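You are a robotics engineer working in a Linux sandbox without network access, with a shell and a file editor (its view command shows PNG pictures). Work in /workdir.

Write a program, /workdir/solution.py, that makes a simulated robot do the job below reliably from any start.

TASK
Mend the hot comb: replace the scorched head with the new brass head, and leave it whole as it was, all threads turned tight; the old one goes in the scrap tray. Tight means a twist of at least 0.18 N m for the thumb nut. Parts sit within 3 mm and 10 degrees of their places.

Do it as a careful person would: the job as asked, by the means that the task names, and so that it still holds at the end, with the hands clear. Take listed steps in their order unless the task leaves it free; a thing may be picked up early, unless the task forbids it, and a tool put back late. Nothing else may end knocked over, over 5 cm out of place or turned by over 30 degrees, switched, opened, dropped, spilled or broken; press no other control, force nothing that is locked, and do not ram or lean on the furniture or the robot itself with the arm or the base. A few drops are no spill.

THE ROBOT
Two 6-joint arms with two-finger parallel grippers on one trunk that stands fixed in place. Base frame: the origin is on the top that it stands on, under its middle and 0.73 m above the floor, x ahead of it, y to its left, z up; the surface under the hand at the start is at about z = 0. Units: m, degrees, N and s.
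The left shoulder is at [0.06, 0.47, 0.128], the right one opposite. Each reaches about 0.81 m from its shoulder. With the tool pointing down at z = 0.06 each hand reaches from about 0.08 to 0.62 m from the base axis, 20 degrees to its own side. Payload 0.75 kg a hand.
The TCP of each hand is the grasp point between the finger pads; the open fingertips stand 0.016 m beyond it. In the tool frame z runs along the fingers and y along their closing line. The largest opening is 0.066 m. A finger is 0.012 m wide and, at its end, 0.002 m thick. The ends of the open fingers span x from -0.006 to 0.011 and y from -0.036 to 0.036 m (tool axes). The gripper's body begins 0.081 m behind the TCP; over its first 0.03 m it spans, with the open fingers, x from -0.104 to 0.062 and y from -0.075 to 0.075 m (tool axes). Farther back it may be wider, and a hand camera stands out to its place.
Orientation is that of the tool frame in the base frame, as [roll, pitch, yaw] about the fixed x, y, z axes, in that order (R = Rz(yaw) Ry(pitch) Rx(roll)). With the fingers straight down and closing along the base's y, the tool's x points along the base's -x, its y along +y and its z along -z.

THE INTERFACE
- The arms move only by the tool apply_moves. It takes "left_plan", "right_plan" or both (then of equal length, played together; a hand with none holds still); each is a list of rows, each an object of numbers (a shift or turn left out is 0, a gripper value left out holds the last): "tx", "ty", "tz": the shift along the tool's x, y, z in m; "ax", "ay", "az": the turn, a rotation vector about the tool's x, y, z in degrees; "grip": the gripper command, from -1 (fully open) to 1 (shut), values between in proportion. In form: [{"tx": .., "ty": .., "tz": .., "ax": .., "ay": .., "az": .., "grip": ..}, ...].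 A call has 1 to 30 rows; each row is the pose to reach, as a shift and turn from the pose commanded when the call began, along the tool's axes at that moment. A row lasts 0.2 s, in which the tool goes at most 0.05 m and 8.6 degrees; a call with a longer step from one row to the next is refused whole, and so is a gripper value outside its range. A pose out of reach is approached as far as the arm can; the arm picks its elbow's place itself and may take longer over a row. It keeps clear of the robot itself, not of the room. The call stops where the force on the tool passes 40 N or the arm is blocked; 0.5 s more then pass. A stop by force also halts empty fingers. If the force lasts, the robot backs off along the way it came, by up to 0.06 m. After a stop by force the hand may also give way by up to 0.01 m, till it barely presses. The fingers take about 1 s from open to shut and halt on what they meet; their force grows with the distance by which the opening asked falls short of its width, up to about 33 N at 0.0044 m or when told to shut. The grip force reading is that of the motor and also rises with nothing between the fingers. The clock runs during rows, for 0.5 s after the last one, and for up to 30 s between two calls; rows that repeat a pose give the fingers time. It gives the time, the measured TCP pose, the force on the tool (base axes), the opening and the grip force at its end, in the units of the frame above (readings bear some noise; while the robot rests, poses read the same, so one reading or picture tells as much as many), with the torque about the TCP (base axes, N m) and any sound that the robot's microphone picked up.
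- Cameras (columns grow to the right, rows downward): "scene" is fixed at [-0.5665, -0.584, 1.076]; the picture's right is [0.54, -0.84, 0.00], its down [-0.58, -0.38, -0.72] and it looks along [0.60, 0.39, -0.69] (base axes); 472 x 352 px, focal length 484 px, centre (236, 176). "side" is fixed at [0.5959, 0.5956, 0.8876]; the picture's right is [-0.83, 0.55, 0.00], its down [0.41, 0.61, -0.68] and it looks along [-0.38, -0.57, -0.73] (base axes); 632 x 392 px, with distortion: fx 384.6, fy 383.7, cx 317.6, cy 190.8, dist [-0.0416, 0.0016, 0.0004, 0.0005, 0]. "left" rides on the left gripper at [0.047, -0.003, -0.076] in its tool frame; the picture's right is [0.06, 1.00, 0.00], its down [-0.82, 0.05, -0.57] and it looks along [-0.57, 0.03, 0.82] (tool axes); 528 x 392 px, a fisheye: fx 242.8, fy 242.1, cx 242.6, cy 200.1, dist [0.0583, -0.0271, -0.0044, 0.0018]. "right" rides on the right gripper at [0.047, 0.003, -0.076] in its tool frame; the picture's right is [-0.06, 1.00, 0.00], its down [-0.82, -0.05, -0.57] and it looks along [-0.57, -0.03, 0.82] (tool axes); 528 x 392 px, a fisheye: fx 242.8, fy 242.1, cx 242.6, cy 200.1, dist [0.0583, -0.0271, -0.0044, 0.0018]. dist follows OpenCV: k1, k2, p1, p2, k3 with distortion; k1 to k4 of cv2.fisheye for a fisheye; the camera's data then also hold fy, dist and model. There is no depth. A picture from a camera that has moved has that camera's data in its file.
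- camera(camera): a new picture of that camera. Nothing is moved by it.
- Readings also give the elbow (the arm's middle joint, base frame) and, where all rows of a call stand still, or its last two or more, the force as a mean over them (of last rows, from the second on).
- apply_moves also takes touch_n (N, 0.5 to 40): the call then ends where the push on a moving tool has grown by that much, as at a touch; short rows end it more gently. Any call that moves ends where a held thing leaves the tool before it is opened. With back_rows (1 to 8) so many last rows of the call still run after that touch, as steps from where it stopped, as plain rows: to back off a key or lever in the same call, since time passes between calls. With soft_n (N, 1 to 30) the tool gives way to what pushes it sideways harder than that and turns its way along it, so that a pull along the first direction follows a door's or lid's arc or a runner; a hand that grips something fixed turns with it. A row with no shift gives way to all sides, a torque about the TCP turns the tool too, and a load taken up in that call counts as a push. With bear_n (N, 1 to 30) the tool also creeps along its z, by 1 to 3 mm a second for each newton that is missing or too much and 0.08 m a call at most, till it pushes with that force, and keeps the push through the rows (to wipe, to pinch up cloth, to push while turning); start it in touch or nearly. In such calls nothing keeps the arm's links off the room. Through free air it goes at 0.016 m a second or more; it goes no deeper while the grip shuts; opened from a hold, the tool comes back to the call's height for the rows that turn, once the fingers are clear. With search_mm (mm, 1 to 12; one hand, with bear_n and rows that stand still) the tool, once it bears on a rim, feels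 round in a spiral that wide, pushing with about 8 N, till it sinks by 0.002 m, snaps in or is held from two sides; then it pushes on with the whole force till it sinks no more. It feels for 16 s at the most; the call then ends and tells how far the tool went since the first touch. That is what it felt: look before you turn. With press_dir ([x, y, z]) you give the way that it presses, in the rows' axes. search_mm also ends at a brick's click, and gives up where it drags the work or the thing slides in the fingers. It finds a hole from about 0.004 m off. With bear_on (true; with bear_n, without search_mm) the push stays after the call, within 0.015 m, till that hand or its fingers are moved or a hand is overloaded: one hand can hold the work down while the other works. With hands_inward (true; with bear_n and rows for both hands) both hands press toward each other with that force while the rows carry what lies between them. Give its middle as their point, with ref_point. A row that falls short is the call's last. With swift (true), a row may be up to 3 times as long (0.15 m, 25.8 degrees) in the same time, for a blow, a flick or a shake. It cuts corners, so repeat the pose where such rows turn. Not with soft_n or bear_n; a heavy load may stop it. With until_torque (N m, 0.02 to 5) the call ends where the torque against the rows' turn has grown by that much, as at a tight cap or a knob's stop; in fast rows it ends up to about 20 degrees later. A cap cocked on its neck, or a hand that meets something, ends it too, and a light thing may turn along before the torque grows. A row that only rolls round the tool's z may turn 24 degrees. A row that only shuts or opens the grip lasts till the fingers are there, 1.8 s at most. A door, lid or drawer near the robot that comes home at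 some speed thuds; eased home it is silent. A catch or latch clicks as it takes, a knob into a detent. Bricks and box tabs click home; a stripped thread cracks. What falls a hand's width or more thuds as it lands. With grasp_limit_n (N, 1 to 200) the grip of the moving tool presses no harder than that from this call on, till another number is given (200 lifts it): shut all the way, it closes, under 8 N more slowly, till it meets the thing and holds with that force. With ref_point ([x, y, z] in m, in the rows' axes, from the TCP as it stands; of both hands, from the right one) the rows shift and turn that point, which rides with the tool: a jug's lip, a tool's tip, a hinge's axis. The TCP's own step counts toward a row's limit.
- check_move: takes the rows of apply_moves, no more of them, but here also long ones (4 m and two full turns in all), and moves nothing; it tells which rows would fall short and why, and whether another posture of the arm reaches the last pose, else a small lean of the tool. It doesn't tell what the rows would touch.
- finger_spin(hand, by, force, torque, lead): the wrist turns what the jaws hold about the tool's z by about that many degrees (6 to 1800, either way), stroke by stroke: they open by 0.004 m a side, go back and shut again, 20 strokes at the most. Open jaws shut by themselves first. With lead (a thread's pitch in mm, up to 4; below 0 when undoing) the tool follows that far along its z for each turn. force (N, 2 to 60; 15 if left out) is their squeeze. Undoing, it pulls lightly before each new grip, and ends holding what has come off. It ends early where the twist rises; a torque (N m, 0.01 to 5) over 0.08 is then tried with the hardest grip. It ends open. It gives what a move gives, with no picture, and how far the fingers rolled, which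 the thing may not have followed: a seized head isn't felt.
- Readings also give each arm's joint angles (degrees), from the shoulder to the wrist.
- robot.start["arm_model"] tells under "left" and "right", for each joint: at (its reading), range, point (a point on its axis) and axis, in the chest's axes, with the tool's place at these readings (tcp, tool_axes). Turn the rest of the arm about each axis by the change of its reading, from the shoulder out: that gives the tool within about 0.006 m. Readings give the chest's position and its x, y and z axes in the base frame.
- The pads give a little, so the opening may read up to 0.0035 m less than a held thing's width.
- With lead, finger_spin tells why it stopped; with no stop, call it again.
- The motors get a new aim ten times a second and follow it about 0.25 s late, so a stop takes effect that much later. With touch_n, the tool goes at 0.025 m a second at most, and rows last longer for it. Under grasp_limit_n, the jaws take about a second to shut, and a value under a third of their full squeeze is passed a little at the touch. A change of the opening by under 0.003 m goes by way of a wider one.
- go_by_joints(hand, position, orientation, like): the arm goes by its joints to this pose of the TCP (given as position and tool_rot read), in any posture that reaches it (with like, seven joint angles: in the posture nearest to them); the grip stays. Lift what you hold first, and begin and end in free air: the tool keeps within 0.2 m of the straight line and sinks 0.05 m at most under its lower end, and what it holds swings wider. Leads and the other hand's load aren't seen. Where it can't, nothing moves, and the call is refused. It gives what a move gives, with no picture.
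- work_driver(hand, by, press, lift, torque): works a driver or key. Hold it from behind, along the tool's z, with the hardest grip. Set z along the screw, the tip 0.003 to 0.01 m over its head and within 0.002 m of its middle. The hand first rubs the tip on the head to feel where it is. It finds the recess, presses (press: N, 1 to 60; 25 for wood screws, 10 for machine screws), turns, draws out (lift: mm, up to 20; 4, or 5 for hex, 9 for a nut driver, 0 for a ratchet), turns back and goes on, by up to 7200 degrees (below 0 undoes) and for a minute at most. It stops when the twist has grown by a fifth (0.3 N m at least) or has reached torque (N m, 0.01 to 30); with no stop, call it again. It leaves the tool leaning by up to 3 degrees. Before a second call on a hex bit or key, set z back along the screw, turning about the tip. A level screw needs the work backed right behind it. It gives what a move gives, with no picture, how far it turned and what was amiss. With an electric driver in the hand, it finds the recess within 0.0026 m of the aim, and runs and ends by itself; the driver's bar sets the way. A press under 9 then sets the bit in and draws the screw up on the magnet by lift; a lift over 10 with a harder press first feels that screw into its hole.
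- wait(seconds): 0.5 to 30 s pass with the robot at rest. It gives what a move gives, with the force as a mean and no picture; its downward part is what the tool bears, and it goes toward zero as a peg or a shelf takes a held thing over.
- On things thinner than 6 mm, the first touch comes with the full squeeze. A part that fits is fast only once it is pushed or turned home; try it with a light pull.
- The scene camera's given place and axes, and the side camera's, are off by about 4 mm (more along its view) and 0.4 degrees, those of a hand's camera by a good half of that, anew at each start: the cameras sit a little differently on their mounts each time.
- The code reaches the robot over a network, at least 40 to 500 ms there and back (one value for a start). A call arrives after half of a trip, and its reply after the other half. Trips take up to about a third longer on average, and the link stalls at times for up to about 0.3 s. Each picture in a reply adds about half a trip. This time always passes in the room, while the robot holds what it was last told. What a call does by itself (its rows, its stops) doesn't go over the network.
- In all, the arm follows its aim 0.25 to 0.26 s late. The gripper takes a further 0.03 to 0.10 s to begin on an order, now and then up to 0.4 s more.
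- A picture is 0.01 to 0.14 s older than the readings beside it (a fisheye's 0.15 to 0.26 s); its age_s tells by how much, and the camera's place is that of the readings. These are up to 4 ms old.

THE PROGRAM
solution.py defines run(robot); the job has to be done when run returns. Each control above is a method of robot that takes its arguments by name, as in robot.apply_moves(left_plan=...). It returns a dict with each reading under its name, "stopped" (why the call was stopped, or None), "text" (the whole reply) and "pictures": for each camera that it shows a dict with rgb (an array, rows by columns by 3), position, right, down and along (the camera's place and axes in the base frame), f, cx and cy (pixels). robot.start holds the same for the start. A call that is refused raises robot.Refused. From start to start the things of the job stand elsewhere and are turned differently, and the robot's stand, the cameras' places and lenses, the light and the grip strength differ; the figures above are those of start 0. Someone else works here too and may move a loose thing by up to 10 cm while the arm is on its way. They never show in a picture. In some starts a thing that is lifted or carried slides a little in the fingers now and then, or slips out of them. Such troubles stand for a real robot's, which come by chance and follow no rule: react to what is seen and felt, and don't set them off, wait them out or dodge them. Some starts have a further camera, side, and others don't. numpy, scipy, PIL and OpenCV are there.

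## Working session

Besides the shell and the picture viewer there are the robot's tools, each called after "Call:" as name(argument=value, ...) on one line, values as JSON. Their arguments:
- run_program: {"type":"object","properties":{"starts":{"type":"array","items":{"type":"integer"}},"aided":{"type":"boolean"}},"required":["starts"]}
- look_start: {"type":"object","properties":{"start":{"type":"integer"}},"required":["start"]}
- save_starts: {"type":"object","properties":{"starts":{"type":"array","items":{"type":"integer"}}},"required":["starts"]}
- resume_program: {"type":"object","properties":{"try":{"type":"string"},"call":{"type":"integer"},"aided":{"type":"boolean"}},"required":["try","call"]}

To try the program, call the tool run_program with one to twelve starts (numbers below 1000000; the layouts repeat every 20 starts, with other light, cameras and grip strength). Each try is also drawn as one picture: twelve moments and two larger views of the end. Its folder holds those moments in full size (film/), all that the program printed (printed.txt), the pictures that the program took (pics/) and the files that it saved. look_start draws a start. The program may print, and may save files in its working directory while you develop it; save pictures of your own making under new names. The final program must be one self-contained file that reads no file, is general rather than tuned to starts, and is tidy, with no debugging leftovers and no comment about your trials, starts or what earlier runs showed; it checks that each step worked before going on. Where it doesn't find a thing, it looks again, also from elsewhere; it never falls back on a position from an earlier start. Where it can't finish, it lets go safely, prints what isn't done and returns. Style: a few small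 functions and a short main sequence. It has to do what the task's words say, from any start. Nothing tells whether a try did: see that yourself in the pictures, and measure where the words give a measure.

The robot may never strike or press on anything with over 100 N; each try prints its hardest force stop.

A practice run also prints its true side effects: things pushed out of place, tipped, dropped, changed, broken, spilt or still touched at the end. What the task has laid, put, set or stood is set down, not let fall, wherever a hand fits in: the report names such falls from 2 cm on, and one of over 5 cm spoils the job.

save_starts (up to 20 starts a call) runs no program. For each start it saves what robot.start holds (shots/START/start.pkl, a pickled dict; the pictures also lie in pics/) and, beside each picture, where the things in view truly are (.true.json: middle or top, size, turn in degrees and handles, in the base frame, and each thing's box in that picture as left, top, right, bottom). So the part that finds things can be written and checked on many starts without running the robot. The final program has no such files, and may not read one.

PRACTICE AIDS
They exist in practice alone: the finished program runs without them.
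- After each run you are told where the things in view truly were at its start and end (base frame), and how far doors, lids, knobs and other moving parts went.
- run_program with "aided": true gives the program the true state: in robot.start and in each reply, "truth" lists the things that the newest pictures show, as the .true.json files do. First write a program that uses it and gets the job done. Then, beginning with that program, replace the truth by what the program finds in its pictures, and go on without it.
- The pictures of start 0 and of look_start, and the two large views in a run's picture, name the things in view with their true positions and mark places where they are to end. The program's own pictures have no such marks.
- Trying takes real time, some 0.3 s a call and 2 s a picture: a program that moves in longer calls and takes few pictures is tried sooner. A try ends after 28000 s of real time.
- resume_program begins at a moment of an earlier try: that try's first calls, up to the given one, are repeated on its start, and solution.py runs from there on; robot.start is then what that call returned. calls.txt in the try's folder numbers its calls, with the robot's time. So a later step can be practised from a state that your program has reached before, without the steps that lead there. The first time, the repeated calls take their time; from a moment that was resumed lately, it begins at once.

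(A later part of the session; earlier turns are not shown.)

```bash
cd /workdir; cat dev/dbg.py dev/harness.py dev/freeze.sh dev/build.py; cat tmp/u.py tmp/ed.py tmp/tp.py tmp/grab.py; ls runs
```

```text
import sys; sys.path.insert(0,'/workdir/dev')
import sol
from sol import *
from harness import taped, Tape
np.set_printoptions(precision=1,suppress=True,linewidth=200)
NAMES={'comb':'thumb nut'}
def hook(robot):
    def stamp(): return '[%d]'%robot.n
    def wrap(obj,name,after):
        f=getattr(obj,name); f=getattr(f,'orig',f)
        def g(*a,**k):
            r=f(*a,**k); after(r,*a,**k); return r
        g.orig=f; setattr(obj,name,g)
    def tr(name):
        t=robot.truth.get(name)
        return None if t is None else '%s y%s t%s%s'%((1000*np.array(t['centre'])).round().astype(int),t['yaw'],t.get('tilt'),'' if t['at']==len(robot.tape)-1 else ' (old)')
    def conf(r,b,view,thing):
        th=b.comb if thing in b.stack else thing
        p=th.pose; print(stamp(),'  see',th.name,'%.2f'%b.belief.last[0],'|x| %.1f'%b.belief.last[1],'at',p[:3,3],'yaw %.1f'%bearing(p[1,0],p[0,0]),'dhand',step_of(inv(b.belief.last[2])@inv(view.pose)@p))
    wrap(Bench,'confirm',conf)
    f=getattr(Belief.learn,'orig',Belief.learn)
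    def learn(s,view,thing,*a,**k):
        before=inv(view.pose)@thing.pose; r=f(s,view,thing,*a,**k); s.last=(sol.LAST[0],norm(sol.LAST[2]),before); return r
    learn.orig=f; Belief.learn=learn
    def bf(r,*a,**k): sol.PREV=getattr(sol,'LAST',r); sol.LAST=r
    wrap(sol,'best_fit',bf)
    def plan(r,b,part,goals):
        h,g,goal=r; T=b.place(part)@part.grasps[g]; G=goal@part.grasps[g]
        print(stamp(),'PLAN',part.name,h.side,'w',part.widths[g],'pick',T[:3,3],'lean %.0f'%bearing(-T[2,0],-T[2,2]),'hd %.0f'%bearing(T[0,1]*-1,T[1,1]),'goal',goal[:3,3],'lean %.0f'%bearing(-G[2,0],-G[2,2]),'hd %.0f'%bearing(G[0,1]*-1,G[1,1]),'direct' if any(np.array_equal(goal,w) for w in goals) else 'DETOUR')
    wrap(Bench,'plan',plan)
    wrap(Bench,'cheapest',lambda r,*a:print('     opt %.1f'%r[0],end=''))
    def find(r,b,thing,views): print(stamp(),'find',thing.name,len(views),r,thing.pose[:3,3] if r else '',apply(thing.pose,thing.middle) if r else '','truth',tr(NAMES.get(thing.name,thing.name)))
    wrap(Bench,'find',find)
    def load(r,h):
        p=inv(B[0].comb.pose)@h.pose@h.held
        print(stamp(),'  load %.2f/%.2f'%(sol.PREV[0],sol.LAST[0]),'slip',step_of(inv(shift(*PAD))@h.held@inv(h.grasped)@shift(*PAD)),'in comb',step_of(p) if p[2,2]>0 else step_of(p@END_FOR_END),'mid',apply(h.pose@h.held,h.part.middle),'truth',tr(h.part.name))
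    wrap(Hand,'look_past_load',load)
    def mor(r,b,v,part): print(stamp(),'  on rod',part.name,b.stack.get(part),'col %.2f'%sol.COL,'truth',tr(part.name))
    wrap(Bench,'measure_on_rod',mor)
    def col(r,*a): sol.COL=r
    wrap(View,'coloured',col); sol.COL=0
    def rd(tag):
        def f(r,h,*a,**k):
            R=h.reading; print(stamp(),' ',tag,a if tag!='approach' else step_of(inv(a[0])@h.pose),k or '','t',R['time'],'p',h.pose[:3,3],'w %.1f'%h.width,'F',R[h.side+'_force'],'M',R[h.side+'_moment'],(R['stopped'] or '')[:110],[l for l in R['text'].split('\n') if not l.startswith(('left','right','chest','time','stopped'))] or '')
        return f
    for n in ('press','shut','approach','roll'): wrap(Hand,n,rd(n))
    B=[]
    wrap(Bench,'__init__',lambda r,b,*a:B.append(b))
    def mis(r,e,*a): print(stamp(),'MISHAP',a)
    Mishap.__init__=lambda e,*a:mis(0,e,*a)

import io, contextlib
def quiet(robot, old=None, upto=None, fn=None):
    """runs with the log going to log.txt, and prints only a digest"""
    buf=io.StringIO()
    def main(t): hook(t); (fn or sol.run)(t)
    try:
        with contextlib.redirect_stdout(buf): taped(main,robot,old,upto)
    finally:
        open('log.txt','w').write(buf.getvalue())
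        print('\n'.join(l[:160] for l in buf.getvalue().split('\n') if any(k in l for k in ('MISHAP','Not done','mended','MISMATCH')))[-1200:])
import pickle, sys, traceback, os
class Done(BaseException): pass
class Refused(Exception): pass
class Tape:
    """wraps the robot: records; optionally replays `upto` calls of an older tape first"""
    def __init__(s, robot=None, old=None, upto=None):
        s.robot=robot; s.Refused=robot.Refused if robot else Refused
        s.old=pickle.load(open(old,'rb')) if old else []
        if upto is not None:
            keep=[];n=0
            for e in s.old:
                if e[0]!='start' and not isinstance(e[2],str):
                    n+=1
                    if n>upto: break
                keep.append(e)
            s.old=keep
        s.start=s.old[0][2] if old else robot.start
        s.tape=[('start',None,s.start)]; s.truth={}; s.note(s.start)
    def note(s,r):
        for t in r.get('truth') or []: s.truth[t['name']]=dict(t,at=len(s.tape)-1)
    @property
    def n(s): return len(s.tape)-1
    def __getattr__(s,name):
        if name[0]=='_': raise AttributeError(name)
        def call(**kw):
            i=len(s.tape)
            if i<len(s.old):
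                e=s.old[i]
                if e[0]!=name: print('REPLAY MISMATCH at',i,e[0],name); raise Done()
                r=e[2]
            elif s.robot is None: raise Done()
            else:
                try: r=getattr(s.robot,name)(**kw)
                except s.Refused as e: r=str(e)
            s.tape.append((name,kw,r))
            if isinstance(r,str): raise s.Refused(r)
            s.note(r); return r
        return call
    def save(s): pickle.dump(s.tape,open('tape.pkl','wb'))
def taped(fn,robot,old=None,upto=None):
    t=Tape(robot,old,upto)
    try: fn(t)
    except Done: print('tape ended at',t.n)
    finally:
        if robot: t.save()
    return t
#!/bin/bash
# usage: freeze.sh TAG ['extra args for quiet']  -> frozen copy in old/TAG, solution.py = stub
cd /workdir; python dev/build.py; mkdir -p old/$1; cp dev/sol.py dev/harness.py old/$1/; sed "s#/workdir/dev#/workdir/old/$1#" dev/dbg.py > old/$1/dbg.py
printf "import sys; sys.path.insert(0,'/workdir/old/$1')\nimport dbg\ndef run(robot): dbg.quiet(robot$2)\n" > solution.py
import glob
open('/workdir/dev/sol.py','w').write(''.join(open(f).read() for f in sorted(glob.glob('/workdir/dev/p[0-9]_*.py'))))
import sys, json, pickle, glob
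sys.path[:0]=['/workdir/dev','/workdir/tmp']
from sol import *
from PIL import Image
from truth import truth
np.set_printoptions(precision=2,suppress=True,linewidth=200)
def tape(s,run=None):
    f=sorted(glob.glob(f'/workdir/runs/{run or "01[23]"}_start{s}/tape.pkl'))[-1]; return pickle.load(open(f,'rb'))
def draw(view, pts, crop=None, scale=3, cols=None, pad=15, text=None):
    rgb=view.rgb if hasattr(view,'rgb') else view
    if crop is None:
        a=np.vstack(pts); h,w=rgb.shape[:2]
        if len(a)==0: a=np.array([[0,0],[w,h]])
        crop=(int(max(0,a[:,0].min()-pad)),int(max(0,a[:,1].min()-pad)),int(min(w,a[:,0].max()+pad)),int(min(h,a[:,1].max()+pad)))
    x0,y0,x1,y1=crop
    if scale>20: scale=scale/max(x1-x0,y1-y0)
    im=cv2.resize(rgb[y0:y1,x0:x1],None,fx=scale,fy=scale,interpolation=cv2.INTER_CUBIC)
    cols=cols or [(0,255,0),(255,0,0),(255,255,0),(0,255,255),(255,0,255)]
    for k,P in enumerate(pts):
        for x,y in P:
            cv2.circle(im,(int(round((x-x0+.5)*scale-.5)),int(round((y-y0+.5)*scale-.5))),1 if scale>2.5 else 0,cols[k%len(cols)],-1)
    if text: cv2.putText(im,text,(2,12),cv2.FONT_HERSHEY_PLAIN,1,(255,255,0),1)
    return im
def sheet(ims,out='/workdir/tmp/a.png',width=1900):
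    rows=[[]];x=0
    for i in ims:
        if i.ndim==2: i=np.dstack([i]*3)
        if x+i.shape[1]>width and rows[-1]: rows.append([]);x=0
        rows[-1].append(i);x+=i.shape[1]+4
    H=sum(max(i.shape[0] for i in r)+4 for r in rows); W=max(sum(i.shape[1]+4 for i in r) for r in rows)
    S=np.zeros((H,W,3),np.uint8);y=0
    for r in rows:
        x=0
        for i in r: S[y:y+i.shape[0],x:x+i.shape[1]]=i;x+=i.shape[1]+4
        y+=max(i.shape[0] for i in r)+4
    Image.fromarray(S).save(out)
from types import SimpleNamespace as NS
SOL={'brass head':HEAD,'scorched head':HEAD,'heat guard':GUARD,'thumb nut':NUT,'scrap tray':TRAY}
def recs(pat='*'):
    return [e for f in sorted(glob.glob(f'/workdir/runs/{pat}/rec.pkl')) for e in pickle.load(open(f,'rb'))]
def view_of(e):
    cam=e['cam'] if 'cam' in e else e['pose']@e['mount']
    h=NS(given_mount=e['given'],mount=e['mount'],width=e['width'],part=None,corrected=lambda r:cam@inv(e['mount']))
    return View(h,e['pic'])
def wire(v,solids,pose,bl=None):
    return v.pixels(apply(pose,outline(v,solids,pose,v.blockers if bl is None else bl,3)[0]))
import re
G='/workdir/dev/p1_geo.py'; F='/workdir/dev/p2_fit.py'; T='/workdir/dev/p3_things.py'; H='/workdir/dev/p4_hand.py'; B='/workdir/dev/p5_bench.py'; J='/workdir/dev/p6_job.py'
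def sub(f,a,b):
    s=open(f).read(); assert s.count(a)==1,(f,s.count(a),a); open(f,'w').write(s.replace(a,b))
def swap(f,name,new):
    """replaces the def called name (function or method) by new text"""
    s=open(f).read(); m=list(re.finditer(r'^( *)def %s\(.*?(?=\n\n\n|\n\n\1(?:def |@)|\n*\Z)'%name,s,re.S|re.M)); assert len(m)==1,(f,name,len(m))
    open(f,'w').write(s[:m[0].start()]+new.strip('\n')+s[m[0].end():])
import pickle,numpy as np,sys
np.set_printoptions(precision=1,suppress=True,linewidth=220)
def show(run,a,b):
    T=pickle.load(open(f'runs/{run}/tape.pkl','rb'))
    for i in range(a,b+1):
        n,kw,r=T[i]
        if n!='apply_moves': print(i,n); continue
        side='left' if 'left_plan' in kw else 'right'
        rows=kw[side+'_plan']; l=rows[-1]
        last=np.array([l.get(k,0) for k in ('tx','ty','tz','ax','ay','az')])*[1000,1000,1000,1,1,1]
        if isinstance(r,str): print(i,r); continue
        print(i,side[0],len(rows),last,l.get('grip',''),{k:v for k,v in kw.items() if not k.endswith('plan') and k!='press_dir'} or '','->',1000*np.array(r[side+'_position']),r[side+'_tool_rot'],'J',np.delete(r[side+'_joint angles'],2),'F',r[side+'_force'],'w',r[side+'_grip_width'],(r['stopped'] or '')[:150])
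if __name__=='__main__': show(sys.argv[1],int(sys.argv[2]),int(sys.argv[3]))
# python tmp/grab.py TAG START...  replays with the frozen code and saves, for each picture, plain data of the view + beliefs
import sys,pickle,io,contextlib,glob
tag=sys.argv[1]; sys.path.insert(0,f'/workdir/old/{tag}')
import sol, harness, numpy as np
from sol import inv
for s in sys.argv[2:]:
    rec=[]; T=[]; B=[]
    def wrap(obj,name,fn):
        f=getattr(obj,name); f=getattr(f,'orig',f)
        def g(*a,**k): return fn(f,*a,**k)
        g.orig=f; setattr(obj,name,g)
    def init(f,b,r): f(b,r); B.append(b)
    wrap(sol.Bench,'__init__',init)
    def load(f,h):
        e=dict(kind='load',part=h.part.name,grasped=h.grasped,held0=h.held,side=h.side,mount=h.mount,given=h.given_mount,grasp=h.part.grasps[h.grasp],stack={p.name:z for p,z in B[0].stack.items()})
        try: return f(h)
        finally:
            e.update(n=T[0].n,held=h.held,pose=h.pose,width=h.width,comb=B[0].comb.pose,truth=dict(T[0].truth)); rec.append(e)
    wrap(sol.Hand,'look_past_load',load)
    def conf(f,b,view,thing):
        th=b.comb if thing in b.stack else thing; before=inv(view.pose)@th.pose
        r=f(b,view,thing); h=view.hand
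        rec.append(dict(kind='see',n=T[0].n,thing=th.name,before=before,after=inv(view.pose)@th.pose,cam=view.pose,ok=r,side=h.side,mount=h.mount,given=h.given_mount,width=view.width,held=h.held if h.part else None,part=h.part and h.part.name,stack={p.name:z for p,z in b.stack.items()},truth=dict(T[0].truth)))
        return r
    wrap(sol.Bench,'confirm',conf)
    def main(t): T.append(t); sol.run(t)
    run=glob.glob(f'/workdir/runs/{tag}_start{s}')[0]
    with contextlib.redirect_stdout(io.StringIO()): harness.taped(main,None,run+'/tape.pkl')
    for e in rec: e['pic']=list(T[0].tape[e['n']][2]['pictures'].values())[0]; e['start']=int(s)
    pickle.dump(rec,open(run+'/rec.pkl','wb')); print(s,len(rec),T[0].n)
002_start7
003_start7
004_start7
005_start7
006_start7
007_start7
008_start7
009_start7
010_start7
011_start6
011_start7
011_start9
012_start20
012_start21
012_start22
012_start23
012_start24
012_start25
012_start26
012_start27
012_start28
012_start29
013_start30
013_start31
013_start32
013_start33
013_start34
013_start35
013_start36
013_start37
013_start38
013_start39
014_start40
014_start41
014_start42
014_start45
014_start46
014_start49
014_start50
014_start52
014_start56
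015_start47
016_start47
017_start45
017_start46
017_start50
017_start56
018_start60
018_start61
018_start62
018_start63
018_start69
018_start72
018_start76
018_start79
```

```bash
cd /workdir; for s in 60 76 79 69; do echo == $s; grep -E "PLAN brass|MISHAP" runs/018_start$s/log.txt | cut -c1-220 | head -8; grep "on rod brass" runs/018_start$s/log.txt | cut -c1-200; done; ls runs/018_start60; cat runs/018_start60/log.txt | cut -c1-230 | head -150
```

```text
== 60
     opt inf     opt inf     opt 43.9     opt inf     opt inf     opt inf     opt inf[172] PLAN brass head right w 44.8 pick [  88.9 -254.1   16.2] lean 0 hd 83 goal [ 340.  -280.     9.2] lean 0 hd -0 DETOUR
     opt inf     opt 15.5     opt 43.0     opt inf     opt 14.2     opt inf     opt inf[200] PLAN brass head right w 44.8 pick [ 304.4 -292.8   15. ] lean -30 hd 0 goal [ 310. -190.   72.] lean 60 hd -12 DETOUR
     opt 8.2[225] PLAN brass head right w 18.5 pick [ 311.8 -192.6   33.1] lean 30 hd 90 goal [187.3  -9.6 135.3] lean 30 hd 80 direct
[274]   on rod brass head 135.86692876843884 col 0.61 truth [172 -28 171] y-101.0 t180
== 76
     opt inf     opt inf     opt inf     opt 43.7     opt 18.7     opt inf     opt 43.7[161] PLAN brass head right w 18.5 pick [110.8 -30.5  16.9] lean -30 hd -118 goal [ 310. -220.   72.] lean 60 hd 90 DETOUR
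     opt 7.5[193] PLAN brass head right w 18.5 pick [ 310.  -223.8   32.5] lean 40 hd 90 goal [206.2  22.9 135.3] lean 40 hd 80 direct
[245]   on rod brass head 136.0595842845567 col 0.62 truth [208   8 171] y-101.0 t179
== 79
     opt inf     opt inf     opt 43.6     opt inf     opt inf     opt inf     opt inf[161] PLAN brass head right w 44.8 pick [ 142.  -129.6   17.5] lean 15 hd -49 goal [ 490.  -280.     9.2] lean 15 hd 165 DETOUR
     opt inf     opt 15.4     opt 43.6     opt inf     opt 15.9     opt inf     opt inf[192] PLAN brass head right w 44.8 pick [ 450.1 -283.1   15.1] lean -30 hd 165 goal [ 490. -160.    0.] lean 60 hd 87 DETOUR
     opt 8.5[217] PLAN brass head right w 18.5 pick [ 487.6 -157.4   33.2] lean 30 hd -16 goal [321.6 -80.5 135.4] lean 30 hd 80 direct
[268]   on rod brass head 135.8511642232256 col 0.67 truth [314 -99 171] y-101.0 t180
== 69
     opt inf     opt inf     opt 43.6     opt inf     opt 14.9     opt inf     opt inf[163] PLAN brass head right w 44.8 pick [ 470.2 -154.6   15.1] lean -30 hd -39 goal [ 190. -190.   72.] lean 60 hd 18 DETOUR
[189] MISHAP ('stopped in row 2 (right hand): the held thing left the tool; the commanded pose is now the measured one',)
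[192] MISHAP ('the brass head has shifted in the fingers',)
[194] MISHAP ('the brass head has shifted in the fingers',)
[196] MISHAP ('the brass head has shifted in the fingers',)
[198] MISHAP ('the brass head has shifted in the fingers',)
[200] MISHAP ('the brass head has shifted in the fingers',)
[202] MISHAP ('the brass head has shifted in the fingers',)
calls.txt
film
film.png
log.txt
pics
printed.txt
rec.pkl
solution.py
tape.pkl
[23] find comb 8 True [182.3 -10.5  -0. ] [182.3 -10.5  14.6] truth [175 -15 229] y-100.0 t0
[23] find brass head 8 True [  74.9 -220.1    9.2] [  83.2 -257.5    6.4] truth [  76 -257    7] y-7.0 t90
[23] find scrap tray 8 True [238.8 234.7  -0.2] [238.8 234.7  12.3] truth [230 230  13] y-100.0 t0
[29]   see comb 0.53 |x| 2.7 at [185.3 -10.1   0.3] yaw -100.2 dhand [ 8.2  1.6 -0.8 -0.1 -0.8 -0.1]
[31]   roll (-90,)  t 92.6 p [185.5  -9.  251.1] w 66.0 F [0.1, -0.2, 2.5] M [-0.21, 0.04, -0.03]  
[32]   see comb 0.76 |x| 3.5 at [188.   -9.8   0.3] yaw -100.0 dhand [ 1.5  2.   0.6  0.  -0.   0.3]
[33]   roll (180,)  t 94.9 p [187.1  -7.  250.2] w 66.0 F [-3.2, -11.0, -6.3] M [0.19, -0.09, 0.0]  
[34]   see comb 0.66 |x| 4.0 at [187.9  -9.5   0.2] yaw -100.1 dhand [ 1.6 -1.9  0.2 -0.  -0.  -0.6]
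[35]   roll (-90,)  t 96.5 p [188.2  -5.2 249.3] w 66.0 F [-1.1, -5.8, -4.1] M [0.23, 0.03, 0.03]  
[36]   see comb 0.69 |x| 3.4 at [188.1  -9.4   0.2] yaw -100.2 dhand [ 0.5  1.1 -0.1  0.1  0.   0.2]
[41]   approach [ 0.7 -0.4 -1.4  0.1  1.  -0.1]  t 101.6 p [188.  -11.1 244.1] w 66.0 F [-0.1, -2.1, -4.0] M [0.2, -0.17, -0.07]  
[43]   roll (np.float64(152.27845791029793),)  t 104.7 p [188.4 -13.8 247.9] w 42.0 F [-0.3, 0.1, -1.7] M [0.1, 0.01, 0.03]  
[47]   shut ()  t 109.3 p [186.9  -9.5 240.2] w 24.0 F [0.1, 0.7, 0.3] M [-0.09, -0.01, -0.02]  
[48]   roll (-320,)  t 112.7 p [187.8 -10.6 240.4] w 24.0 F [-2.1, -4.7, -0.5] M [-0.24, -0.2, -0.03]  
[50]   roll (np.float64(319.1406983227318),)  t 117.0 p [187.1 -10.  239.2] w 42.0 F [0.5, -1.2, -1.7] M [0.22, -0.09, -0.04]  
[52]   shut ()  t 119.2 p [187.  -10.9 240.7] w 24.0 F [-1.9, -7.2, -0.1] M [0.3, 0.14, -0.01]  
[53]   roll (-320,)  t 122.5 p [187.3 -11.3 241.6] w 24.0 F [-1.0, -4.7, 0.3] M [-0.34, -0.23, -0.05]  
[55]   roll (np.float64(320.29020163114217),)  t 126.9 p [188.2  -9.9 242.3] w 42.0 F [2.1, 6.2, 4.2] M [-0.21, -0.04, -0.02]  
[56]   shut ()  t 128.1 p [186.8 -10.  242.3] w 24.1 F [-0.2, -1.6, 0.0] M [0.04, 0.2, 0.02]  
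[57]   roll (-320,)  t 131.4 p [187.3 -11.1 242.6] w 24.0 F [0.4, -0.7, 0.5] M [-0.3, -0.23, -0.02]  
[59]   roll (np.float64(319.9840691390077),)  t 135.8 p [187.6 -10.3 243.2] w 42.0 F [-0.6, -2.6, -0.6] M [-0.04, -0.02, 0.01]  
[60]   shut ()  t 136.9 p [186.5 -10.1 243.2] w 24.1 F [-2.9, -8.1, -0.4] M [0.2, -0.14, -0.03]  
[61]   roll (-320,)  t 140.4 p [187.3 -10.7 243.5] w 24.0 F [-3.6, -12.4, 0.2] M [0.19, -0.25, -0.01]  
[63]   roll (np.float64(319.68434241307784),)  t 144.8 p [188.3  -9.5 242.7] w 42.0 F [-1.2, -7.4, -3.8] M [0.19, -0.08, -0.02]  
[64]   shut ()  t 145.9 p [186.6  -9.4 242.9] w 24.0 F [1.2, 5.0, 4.5] M [-0.12, 0.08, -0.01]  
[65]   roll (-320,)  t 149.3 p [187.6 -10.4 243.3] w 24.0 F [-1.2, -3.9, -4.8] M [-0.2, -0.21, -0.05]  
[67]   roll (np.float64(320.20203453294266),)  t 153.6 p [188.   -9.7 243.1] w 42.0 F [-2.7, -7.3, -4.1] M [0.15, -0.03, 0.02]  
[68]   shut ()  t 154.8 p [186.6  -9.5 243.3] w 24.0 F [-2.1, -7.0, -0.3] M [0.16, -0.07, -0.04]  
[69]   roll (-320,)  t 158.2 p [187.6 -10.6 243.4] w 24.0 F [-1.3, -4.0, 0.1] M [-0.27, -0.23, -0.04]  
[71]   roll (np.float64(320.1177200585701),)  t 162.5 p [188.   -9.9 241.7] w 42.0 F [1.9, 6.7, 5.3] M [-0.28, -0.01, -0.02]  
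[72]   shut ()  t 163.7 p [186.7  -9.8 241.5] w 24.1 F [-2.4, -5.8, 1.0] M [0.19, -0.08, 0.02]  
[73]   roll (-320,)  t 167.1 p [187.4 -11.  242.1] w 24.0 F [0.4, -1.5, 0.3] M [-0.11, -0.08, 0.01]  
[75]   roll (np.float64(319.8253969470819),)  t 171.6 p [187.6 -10.6 245.1] w 42.0 F [-1.6, -8.8, -4.7] M [0.08, -0.01, 0.0]  
[76]   shut ()  t 172.8 p [186.6  -9.8 244.8] w 24.0 F [-3.5, -10.1, -0.1] M [0.26, 0.01, 0.0]  
[77]   roll (-320,)  t 176.2 p [187.5 -10.6 244.9] w 24.0 F [-1.9, -6.5, 0.3] M [-0.03, -0.07, -0.05]  
[79]   roll (np.float64(319.90838642182683),)  t 180.7 p [188.  -10.  243.5] w 42.0 F [0.8, 3.2, 2.9] M [-0.23, 0.03, -0.01]  
[80]   shut ()  t 182.1 p [186.4  -9.8 244.5] w 24.1 F [-1.7, -5.4, 0.6] M [0.06, 0.09, 0.05]  
[81]   roll (-320,)  t 185.5 p [187.8 -10.4 243.2] w 24.1 F [-1.1, -4.4, 0.2] M [0.2, -0.13, -0.03]  
[83]   roll (np.float64(160.3306040310179),)  t 188.8 p [187.1  -7.8 243. ] w 65.5 F [-2.8, -8.7, -4.7] M [0.2, -0.04, 0.02]  
[85]   on rod thumb nut 225.3625953115802 col 0.73 truth [175 -15 235] y-134.0 t0
     opt 4.8[85] PLAN thumb nut right w 26.0 pick [187.4 -13.  246.7] lean 30 hd 80 goal [ 220. -250.    0.] lean 30 hd -0 direct
[87]   see comb 0.63 |x| 0.8 at [188.3  -9.3   0.2] yaw -100.1 dhand [-0.5 -0.6  0.6 -0.1  0.1 -0.1]
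[90]   see comb 0.63 |x| 0.8 at [188.3  -9.3   0.2] yaw -100.1 dhand [ 0.   0.1 -0.4 -0.  -0.  -0.1]
[94]   approach [ 0.6 -0.1  2.2  0.   0.4  0.1]  t 201.6 p [187.7 -12.4 244.5] w 49.6 F [-0.3, -1.5, 0.3] M [0.24, 0.0, 0.0]  
[95]   shut ()  t 202.8 p [185.6 -11.9 244.1] w 25.0 F [-0.6, -1.1, 2.2] M [-0.03, 0.01, 0.0]  
[98]   load 0.61/0.63 slip [-1.   0.   1.1  0.1 -0.2 -0.6] in comb [  0.3  -2.1 251.8   0.3  -0.2   0.4] mid [185.8 -10.3 262. ] truth [175 -16 262] y-132.0 t0
[101]   load 0.61/0.61 slip [-0.8  0.   0.8  0.1  1.  -0.1] in comb [227.5  73.   36.6  -1.8  -0.  -80.2] mid [ 220.4 -246.5   45.8] truth [ 206 -250   45] y148.0 t1
[105]   approach [ 0.2  0.5 -0.1  0.  -0.1 -0.2]  t 217.7 p [ 216.5 -249.5   25.7] w 25.0 F [0.0, 0.3, 3.0] M [-0.19, -0.03, -0.17]  
[106]   press (4,) {'rows': 8} t 219.9 p [ 216.7 -248.8   19.5] w 25.0 F [-0.9, -0.6, 10.4] M [-0.01, 0.06, -0.08]  
[110]   see thumb nut 0.66 |x| 0.1 at [ 220.2 -248.9    0. ] yaw -179.3 dhand [-0.5  0.1  0.1 -0.   0.   0.4]
     opt 5.0[110] PLAN heat guard left w 26.5 pick [188.4  -7.6 226.9] lean 30 hd -100 goal [ 70. 230.   0.] lean 30 hd -0 direct
[116]   see comb 0.76 |x| 2.2 at [188.2  -8.8   0.3] yaw -100.1 dhand [-1.4  6.2  1.2  0.7 -0.3  0.4]
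[119]   see comb 0.72 |x| 1.1 at [188.3  -8.8   0.3] yaw -100.1 dhand [-0.   0.5  0.3  0.1 -0.1  0. ]
[123]   approach [ 0.8  1.   0.3 -0.2  0.1  0. ]  t 247.6 p [189.7  -6.7 226.2] w 49.9 F [1.1, -1.2, 2.6] M [0.23, 0.01, -0.1]  
[124]   shut ()  t 248.8 p [188.4  -7.6 224.7] w 25.3 F [0.9, -0.4, 6.8] M [0.3, -0.01, -0.07]  
[127]   load 0.88/0.89 slip [-0.3 -0.1 -0.5  0.4  0.2  0.2] in comb [ -1.5  -1.9 254.4  -0.5   0.8  -0.6] mid [184.2 -20.4 260.4] truth [172 -26 260] y-101.0 t1
[131]   load 0.81/0.81 slip [-0.3 -0.  -0.4  0.2 -0.1  0.2] in comb [-212.2 -157.9   33.4   -0.8   -1.1  100.4] mid [ 82.5 227.8  40.6] truth [ 71 224  37] y0.0 t2
[135]   approach [-0.5 -0.1  0.2 -0.1 -0.3 -0.3]  t 266.7 p [ 68.5 229.9  24. ] w 25.3 F [-0.3, -1.4, 2.4] M [0.13, -0.03, 0.14]  
[136]   press (4,) {'rows': 8} t 268.9 p [ 68.  229.8  21.3] w 25.3 F [-1.0, -2.3, 6.3] M [0.26, -0.03, 0.12]  
[140]   see heat guard 0.69 |x| 0.8 at [ 71.2 230.1   0. ] yaw -2.1 dhand [ 1.9  0.2  0.8  0.1 -0.1 -1.6]
     opt 8.1[140] PLAN scorched head left w 18.5 pick [188.5  -5.  167.8] lean 40 hd -100 goal [229.1 237.3   3.8] lean 40 hd -10 direct
[144]   see comb 0.69 |x| 1.3 at [187.8  -9.    0.2] yaw -100.0 dhand [ 1.7 -1.3  0.5 -0.3 -0.2  0. ]
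[147]   see comb 0.67 |x| 1.7 at [187.7  -8.9   0.2] yaw -100.0 dhand [-0.2 -0.4 -0.8 -0.1  0.   0. ]
[152]   approach [ 0.9  0.7  1.2 -0.1 -0.1 -0. ]  t 292.1 p [189.1  -5.2 166.3] w 43.0 F [0.9, -2.8, 1.9] M [0.16, 0.01, -0.15]  
[153]   shut ()  t 293.2 p [188.1  -5.7 166.9] w 17.5 F [0.8, -1.1, 2.7] M [0.1, 0.15, -0.13]  
[156]   load 0.80/0.80 slip [-0.8 -0.  -0.8  0.  -1.4  0.2] in comb [ -1.3  -3.5 253.   -0.8  -0.2  -0.3] mid [182.5 -21.  289.2] truth [170 -26 288] y-100.0 t1
[159]   load 0.82/0.82 slip [-0.7 -0.  -0.7  0.  -1.2  0.2] in comb [-248.8   -1.4   93.7   -0.5   -0.4   90.6] mid [242.9 234.1 130.7] truth [231 227 128] y-10.0 t2
[159]   see scrap tray 0.88 |x| 1.8 at [243.8 236.7  -0.1] yaw 80.1 dhand [ 5.5 -2.1 -1.3 -0.1 -0.9 -0.4]
[163]   load 0.86/0.86 slip [-0.8 -0.1 -0.7  0.1 -0.7  0. ] in comb [-263.4   15.3   41.6    0.6   -0.2    0.3] mid [245.4 234.4  78.6] truth [234 229  74] y-101.0 t1
[167]   approach [ 1.6 -0.4  0.5 -0.3  0.  -0.3]  t 322.9 p [246.5 254.4  40.4] w 17.5 F [2.6, -0.4, -0.4] M [0.01, 0.09, -0.18]  
[168]   press (4,) {'rows': 8} t 325.1 p [247.  252.5  39.1] w 17.5 F [0.5, 0.7, 4.8] M [-0.13, -0.06, -0.05]  
[172]   see scorched head 0.65 |x| 0.4 at [246.8 248.5  -0. ] yaw -100.3 dhand [ 0.1  0.8  0.1  0.2 -0.  -0.7]
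     opt inf     opt inf     opt 43.9     opt inf     opt inf     opt inf     opt inf[172] PLAN brass head right w 44.8 pick [  88.9 -254.1   16.2] lean 0 hd 83 goal [ 340.  -280.     9.2] lean 0 hd -0 DETOUR
[177]   see brass head 0.78 |x| 0.4 at [  80.5 -215.5    9.2] yaw -6.8 dhand [ 0.  -0.3 -1.3 -0.2  0.6  0. ]
[180]   see brass head 0.70 |x| 1.0 at [  80.2 -215.4    9.2] yaw -6.8 dhand [-0.3 -0.1  0.  -0.2  0.   0.1]
[184]   approach [-0.7  0.1 -0.2 -0.1 -0.  -0.2]  t 349.0 p [  89.1 -251.9   16.6] w 66.0 F [-1.1, 0.5, 6.5] M [-0.22, 0.12, 0.0]  
[185]   shut ()  t 350.7 p [  84.6 -251.4   16.8] w 43.9 F [-3.4, 2.1, 7.4] M [-0.17, 0.27, 0.03]  
[188]   load 0.68/0.73 slip [ 0. -0.  0.  0.  0. -0.] in comb [227.7 -69.6  42.2  57.7  75.5  62.9] mid [  88.1 -259.1   39.5] truth [  77 -264   38] y-8.0 t89
[191]   load 0.70/0.70 slip [ 0.   0.   0.1 -0.4  0.2  0.1] in comb [236.9 198.9  43.8  88.3  17.5  -2. ] mid [ 306.3 -290.2   40.1] truth [ 291 -294   39] y-90.0 t90
[195]   approach [ 0.3 -0.2  0.9  0.1 -0.   0. ]  t 365.0 p [ 303.7 -293.1   21.5] w 43.9 F [0.7, 1.0, 2.4] M [-0.14, 0.19, -0.05]  
[196]   press (4,) {'rows': 8} t 367.2 p [ 304.  -292.8   16.1] w 43.9 F [2.6, 0.3, 2.2] M [0.21, -0.12, 0.06]  
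[200]   see brass head 0.75 |x| 0.9 at [ 340.4 -279.5    9.2] yaw -89.8 dhand [ 0.3 -0.7 -0.3  0.  -0.3 -0. ]
     opt inf     opt 15.5     opt 43.0     opt inf     opt 14.2     opt inf     opt inf[200] PLAN brass head right w 44.8 pick [ 304.4 -292.8   15. ] lean -30 hd 0 goal [ 310. -190.   72.] lean 60 hd -12 DETOUR
[202]   see brass head 0.91 |x| 0.4 at [ 340.8 -279.4    9.2] yaw -89.4 dhand [-0.2 -0.2 -0.8 -0.   0.5 -0.1]
[205]   see brass head 0.91 |x| 0.9 at [ 340.9 -279.7    9.2] yaw -89.4 dhand [ 0.3  0.1  0.3  0.  -0.1 -0.2]
[209]   approach [-0.4  0.6  0.7 -0.1  0.1  0.1]  t 381.8 p [ 305.  -292.6   14.2] w 63.9 F [0.6, -0.8, 2.8] M [-0.11, 0.11, 0.05]  
[210]   shut ()  t 383.5 p [ 304.6 -292.5   13.9] w 43.9 F [3.1, 1.7, 6.1] M [-0.09, 0.17, 0.04]  
[213]   load 0.84/0.84 slip [-0.1 -0.1  1.1 -0.6  0.   0.2] in comb [242.  194.   38.2  87.2  16.8  -1.3] mid [ 300.4 -294.6   35.7] truth [ 284 -299   37] y-91.0 t89
[216]   load 0.91/0.91 slip [-0.1 -0.1  1.  -0.5  0.2  0.2] in comb [155.8 152.7  37.1   0.5   0.4   9.8] mid [ 310.3 -203.1   72.7] truth [ 299 -207   72] y-90.0 t179
[220]   approach [ 0.9 -0.9  1.1  0.3 -0.2 -0.2]  t 398.0 p [ 302.1 -202.5   41.6] w 43.9 F [-0.9, -2.9, 0.3] M [-0.11, -0.07, -0.14]  
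[221]   press (4,) {'rows': 8} t 400.1 p [ 302.8 -201.3   36.2] w 43.9 F [-1.1, -5.4, 4.1] M [0.06, 0.02, 0.07]  
[225]   see brass head 0.97 |x| 0.6 at [ 311.8 -189.9   -0. ] yaw -89.8 dhand [ 0.3  0.1 -0.5 -0.   0.3  0.2]
     opt 8.2[225] PLAN brass head right w 18.5 pick [ 311.8 -192.6   33.1] lean 30 hd 90 goal [187.3  -9.6 135.3] lean 30 hd 80 direct
[230]   see brass head 0.79 |x| 0.7 at [ 312.3 -190.2    0. ] yaw -88.9 dhand [-0.1  1.4  0.9  0.1  0.2  0.8]
[233]   see brass head 0.72 |x| 0.6 at [ 312.3 -190.4    0. ] yaw -88.8 dhand [ 0.2 -0.2  0.  -0.   0.   0.1]
[237]   approach [ 1.   0.8  0.4 -0.1 -0.   0.3]  t 424.9 p [ 311.6 -193.8   32.4] w 42.9 F [-4.0, -3.2, 2.4] M [-0.04, 0.2, 0.16]  
[238]   shut ()  t 426.1 p [ 312.  -193.3   32.8] w 17.5 F [-1.1, -3.2, 0.2] M [0.03, 0.2, 0.07]  
[241]   load 0.66/0.66 slip [-0.1  0.1  0.1  0.6  0.   1.6] in comb [157.9 152.1  31.3  -0.8  -0.7   9.2] mid [ 310.  -204.3   67.2] truth [ 299 -208   67] y-92.0 t179
[244]   load 0.61/0.61 slip [0.1 0.1 0.  0.4 0.2 1.4] in comb [  0.1  -0.3 252.1   0.1  -0.2   0.5] mid [184.6 -23.3 288.4] truth [175 -27 287] y-100.0 t180
[244]   see comb 0.68 |x| 0.5 at [187.1  -9.3   0.3] yaw -100.0 dhand [ 0.9 -0.3 -0.5  0.  -0.1  0.1]
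[246]   load 0.65/0.65 slip [ 0.5 -0.  -0.3  0.8  0.2  1.6] in comb [ -1.6 -24.2 249.7   0.2  -0.2  -0.4] mid [161.  -17.3 286. ] truth [151 -21 284] y-101.0 t180
[246]   see comb 0.71 |x| 0.4 at [187.1  -9.2   0.3] yaw -100.0 dhand [-0.1  0.2 -0.2  0.  -0.   0. ]
[248]   load 0.62/0.62 slip [0.1 0.1 0.  0.5 0.2 1.3] in comb [  1.4  23.5 252.1   0.1   0.1   0.1] mid [207.6 -28.7 288.4] truth [197 -33 286] y-100.0 t180
[248]   see comb 0.78 |x| 0.6 at [187.1  -9.2   0.3] yaw -100.0 dhand [-0.1  0.1 -0.3 -0.  -0.  -0.1]
[254]   approach [ 1.5 -0.4  1.4 -0.3  0.6 -0.1]  t 444.4 p [187.  -13.4 280.2] w 17.5 F [-0.3, -0.8, -6.1] M [0.22, -0.06, -0.02]  
[255]   load 0.64/0.63 slip [ 0.2 -0.1  0.1  0.9  0.3  1.6] in comb [  0.9   0.6 247.    0.1  -0.6  -0.2] mid [185.1 -23.8 283.4] truth [175 -28 281] y-100.0 t180
[255]   see comb 0.67 |x| 0.9 at [187.1  -9.2   0.3] yaw -100.0 dhand [-0.3  0.1  0.3  0.   0.1 -0. ]
[257]   approach [ 0.   0.9 -0.3  0.2 -0.1  0.2]  t 446.8 p [185.6 -12.8 272.5] w 17.5 F [3.2, 10.5, 2.4] M [-0.23, 0.0, 0.0]  
[258]   load 0.61/0.61 slip [ 0.3 -0.1 -0.1  0.9  0.3  1.6] in comb [  0.3  -0.8 239.3   0.1   0.1  -0.2] mid [183.7 -23.4 275.5] truth [174 -27 274] y-100.0 t180
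[258]   see comb 0.75 |x| 0.9 at [187.1  -9.2   0.3] yaw -100.0 dhand [ 0.4 -0.1 -0.3 -0.  -0.1  0. ]
[260]   approach [-1.1  0.5 -1.6  0.1 -0.4 -0.2]  t 449.2 p [186.1 -12.3 267.6] w 17.5 F [2.0, 6.4, 2.8] M [-0.2, 0.12, 0.02]  
[261]   load 0.62/0.62 slip [ 0.3 -0.1 -0.   0.8  0.3  1.5] in comb [ -0.4  -0.5 234.4   0.1   0.3   0.1] mid [184.2 -22.9 270.6] truth [174 -27 269] y-100.0 t179
[261]   see comb 0.69 |x| 0.4 at [187.1  -9.3   0.3] yaw -100.0 dhand [ 0.1 -0.  -0.   0.  -0.  -0. ]
[262]   press (5,) {'rows': 8} t 451.8 p [186.3 -12.9 252.7] w 17.5 F [3.4, 6.4, 6.7] M [-0.23, 0.17, 0.01]  
[263]   load 0.63/0.63 slip [-0.1  0.1  0.1  0.4  0.2  1.4] in comb [ -0.7  -0.3 219.6  -0.1   1.2   0.2] mid [184.5 -23.2 255.6] truth [174 -28 254] y-100.0 t179
[263]   see comb 0.66 |x| 0.4 at [187.1  -9.3   0.3] yaw -100.0 dhand [-0.   0.   0.2  0.   0.  -0. ]
[264]   press (5,) {'rows': 8} t 454.5 p [186.3 -12.9 252.6] w 17.5 F [2.7, 4.9, 7.6] M [-0.21, 0.1, 0.03]  
[265]   load 0.65/0.65 slip [-0.   0.   0.1  0.5  0.2  1.4] in comb [ -0.8  -0.2 219.5   0.1   1.3   0.1] mid [184.4 -23.2 255.4] truth [174 -28 254] y-100.0 t178
[265]   see comb 0.67 |x| 0.4 at [187.1  -9.4   0.3] yaw -100.0 dhand [ 0.1  0.   0.1  0.   0.  -0. ]
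[266]   press (7,) {'search_mm': 4} t 467.1 p [184.2 -13.5 179. ] w 17.5 F [4.5, 4.5, 5.0] M [-0.22, 0.11, 0.03]  ['the right tool went since the first touch: [-0.002, -0.0007, -0.0728]']
[267]   load 0.64/0.63 slip [ 0.5  0.  -0.3  0.4  0.4  1.2] in comb [  0.6  -1.9 146.    0.5   2.1  -0.5] mid [182.1 -24.5 181.8] truth [172 -28 181] y-101.0 t180
[267]   see comb 0.66 |x| 0.8 at [187.   -9.3   0.3] yaw -100.0 dhand [-0.1 -0.2 -0.1  0.  -0.   0. ]
[268]   press (8,) {'rows': 8} t 469.8 p [184.5 -13.8 168.5] w 17.5 F [5.1, 1.2, 11.6] M [-0.29, 0.1, 0.06]  
[269]   load 0.63/0.63 slip [ 0.7 -0.1 -0.5  0.3  0.4  1.2] in comb [  1.   -1.5 135.7   0.3   2.3  -0.6] mid [182.5 -25.  171.3] truth [172 -28 171] y-101.0 t180
[269]   see comb 0.67 |x| 0.7 at [187.1  -9.3   0.3] yaw -100.0 dhand [ 0.2  0.1 -0.   0.  -0.   0. ]
[270]   press (5,) {'rows': 4} t 471.6 p [184.4 -13.7 168.6] w 17.5 F [3.3, 0.0, 3.2] M [0.21, -0.04, -0.03]  
[274]   on rod brass head 135.86692876843884 col 0.61 truth [172 -28 171] y-101.0 t180
     opt 5.2[274] PLAN heat guard left w 26.5 pick [ 69.7 230.1  20. ] lean 20 hd -2 goal [187.   -9.9 207.3] lean 20 hd -100 direct
[279]   see heat guard 0.68 |x| 0.4 at [ 69.8 229.8   0. ] yaw -2.0 dhand [-0.6 -0.6  0.3 -0.  -0.   0.1]
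[282]   see heat guard 0.66 |x| 1.4 at [ 70.  229.9   0.1] yaw -1.8 dhand [ 0.  -0.3  0.7 -0.1  0.1  0.2]
[286]   approach [-0.  -0.1 -0.8  0.  -0.3 -0.2]  t 498.2 p [ 69.1 229.7  20.8] w 50.5 F [-0.5, -0.4, 3.1] M [0.18, -0.03, 0.1]  
[287]   shut ()  t 499.4 p [ 70.4 230.5  20.1] w 25.3 F [-1.1, -1.8, 5.0] M [0.12, 0.02, 0.08]  
[290]   load 0.84/0.84 slip [ 0.1  0.1 -2.4 -0.3 -1.  -0.8] in comb [-221.2 -157.6   31.1    1.7   -0.    99. ] mid [ 82.5 235.4  38.3] truth [ 73 231  36] y-1.0 t1
[294]   load 0.88/0.88 slip [ 0.1  0.  -2.4 -0.1 -0.7 -0.8] in comb [  3.2   1.9 243.7  -0.7   1.   -0.3] mid [186.1 -25.9 249.7] truth [174 -31 247] y-101.0 t1
[294]   see comb 0.78 |x| 1.3 at [187.1  -9.2   0.3] yaw -100.0 dhand [ 0.2  2.2  1.   0.4 -0.1 -0.3]
[296]   load 0.90/0.91 slip [ 0.1  0.  -2.4 -0.  -0.7 -0.7] in comb [ -3.1  25.1 257.    0.2  -0.7   0.3] mid [210.1 -23.4 263.4] truth [199 -28 262] y-100.0 t1
[296]   see comb 0.74 |x| 1.0 at [187.1  -9.2   0.3] yaw -100.0 dhand [ 0.2  0.3  0.4  0.  -0.1 -0.1]
[298]   load 0.88/0.89 slip [ 0.1  0.1 -2.4 -0.2 -0.7 -0.8] in comb [  2.5 -22.3 244.4  -0.1   0.7  -0.2] mid [162.5 -20.9 250.4] truth [151 -25 250] y-101.0 t1
[298]   see comb 0.73 |x| 1.4 at [187.2  -9.2   0.3] yaw -100.0 dhand [-0.4 -0.1 -0.4  0.   0.1 -0.1]
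[302]   approach [-1.2 -1.5 -0.1  0.3 -0.1  0.2]  t 519.4 p [185.1 -12.1 267.5] w 25.3 F [-3.5, 8.8, -5.8] M [-0.17, -0.08, 0.1]  
[303]   load 0.90/0.91 slip [ 0.2  0.  -2.5 -0.1 -0.7 -0.9] in comb [  1.   -1.6 249.6  -0.2  -0.1  -0.2] mid [183.2 -22.9 255.8] truth [172 -28 255] y-101.0 t0
[303]   see comb 0.78 |x| 0.7 at [187.2  -9.2   0.3] yaw -100.0 dhand [-0.  -0.2  0.1  0.  -0.  -0. ]
[307]   approach [ 0.   0.7  2.4 -0.   0.3 -0. ]  t 523.6 p [187.3 -12.1 254.7] w 25.3 F [3.4, -11.5, 2.6] M [-0.21, 0.01, 0.02]  
[308]   load 0.88/0.89 slip [ 0.1  0.  -2.4 -0.1 -0.7 -0.8] in comb [  0.7   0.7 236.7  -0.    0.3  -0. ] mid [185.4 -23.  242.8] truth [174 -27 242] y-101.0 t1
[308]   see comb 0.79 |x| 0.4 at [187.2  -9.2   0.3] yaw -100.0 dhand [ 0.2  0.   0.1  0.  -0.  -0. ]
[310]   approach [ 0.9  1.4  1.5 -0.1  0.2 -0.4]  t 525.9 p [188.3 -11.  248.9] w 25.3 F [4.3, -12.8, 4.7] M [0.18, -0.03, -0.02]  
[311]   load 0.90/0.90 slip [ 0.2  0.  -2.4 -0.1 -0.7 -0.8] in comb [ -0.5   1.4 230.9  -0.    0.2   0.3] mid [186.5 -21.9 237.1] truth [175 -26 236] y-101.0 t0
[311]   see comb 0.80 |x| 0.5 at [187.2  -9.2   0.3] yaw -100.0 dhand [-0.1  0.1  0.1  0.  -0.   0. ]
[312]   press (5,) {'rows': 8} t 528.4 p [188.  -11.  236.7] w 25.3 F [3.8, -8.7, 7.7] M [0.24, -0.03, -0.01]  
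[313]   load 0.88/0.88 slip [ 0.1  0.1 -2.3 -0.1 -0.7 -0.7] in comb [ -0.1   1.4 218.6   0.5  -0.8   0.1] mid [186.3 -22.1 225. ] truth [175 -27 224] y-101.0 t1
```

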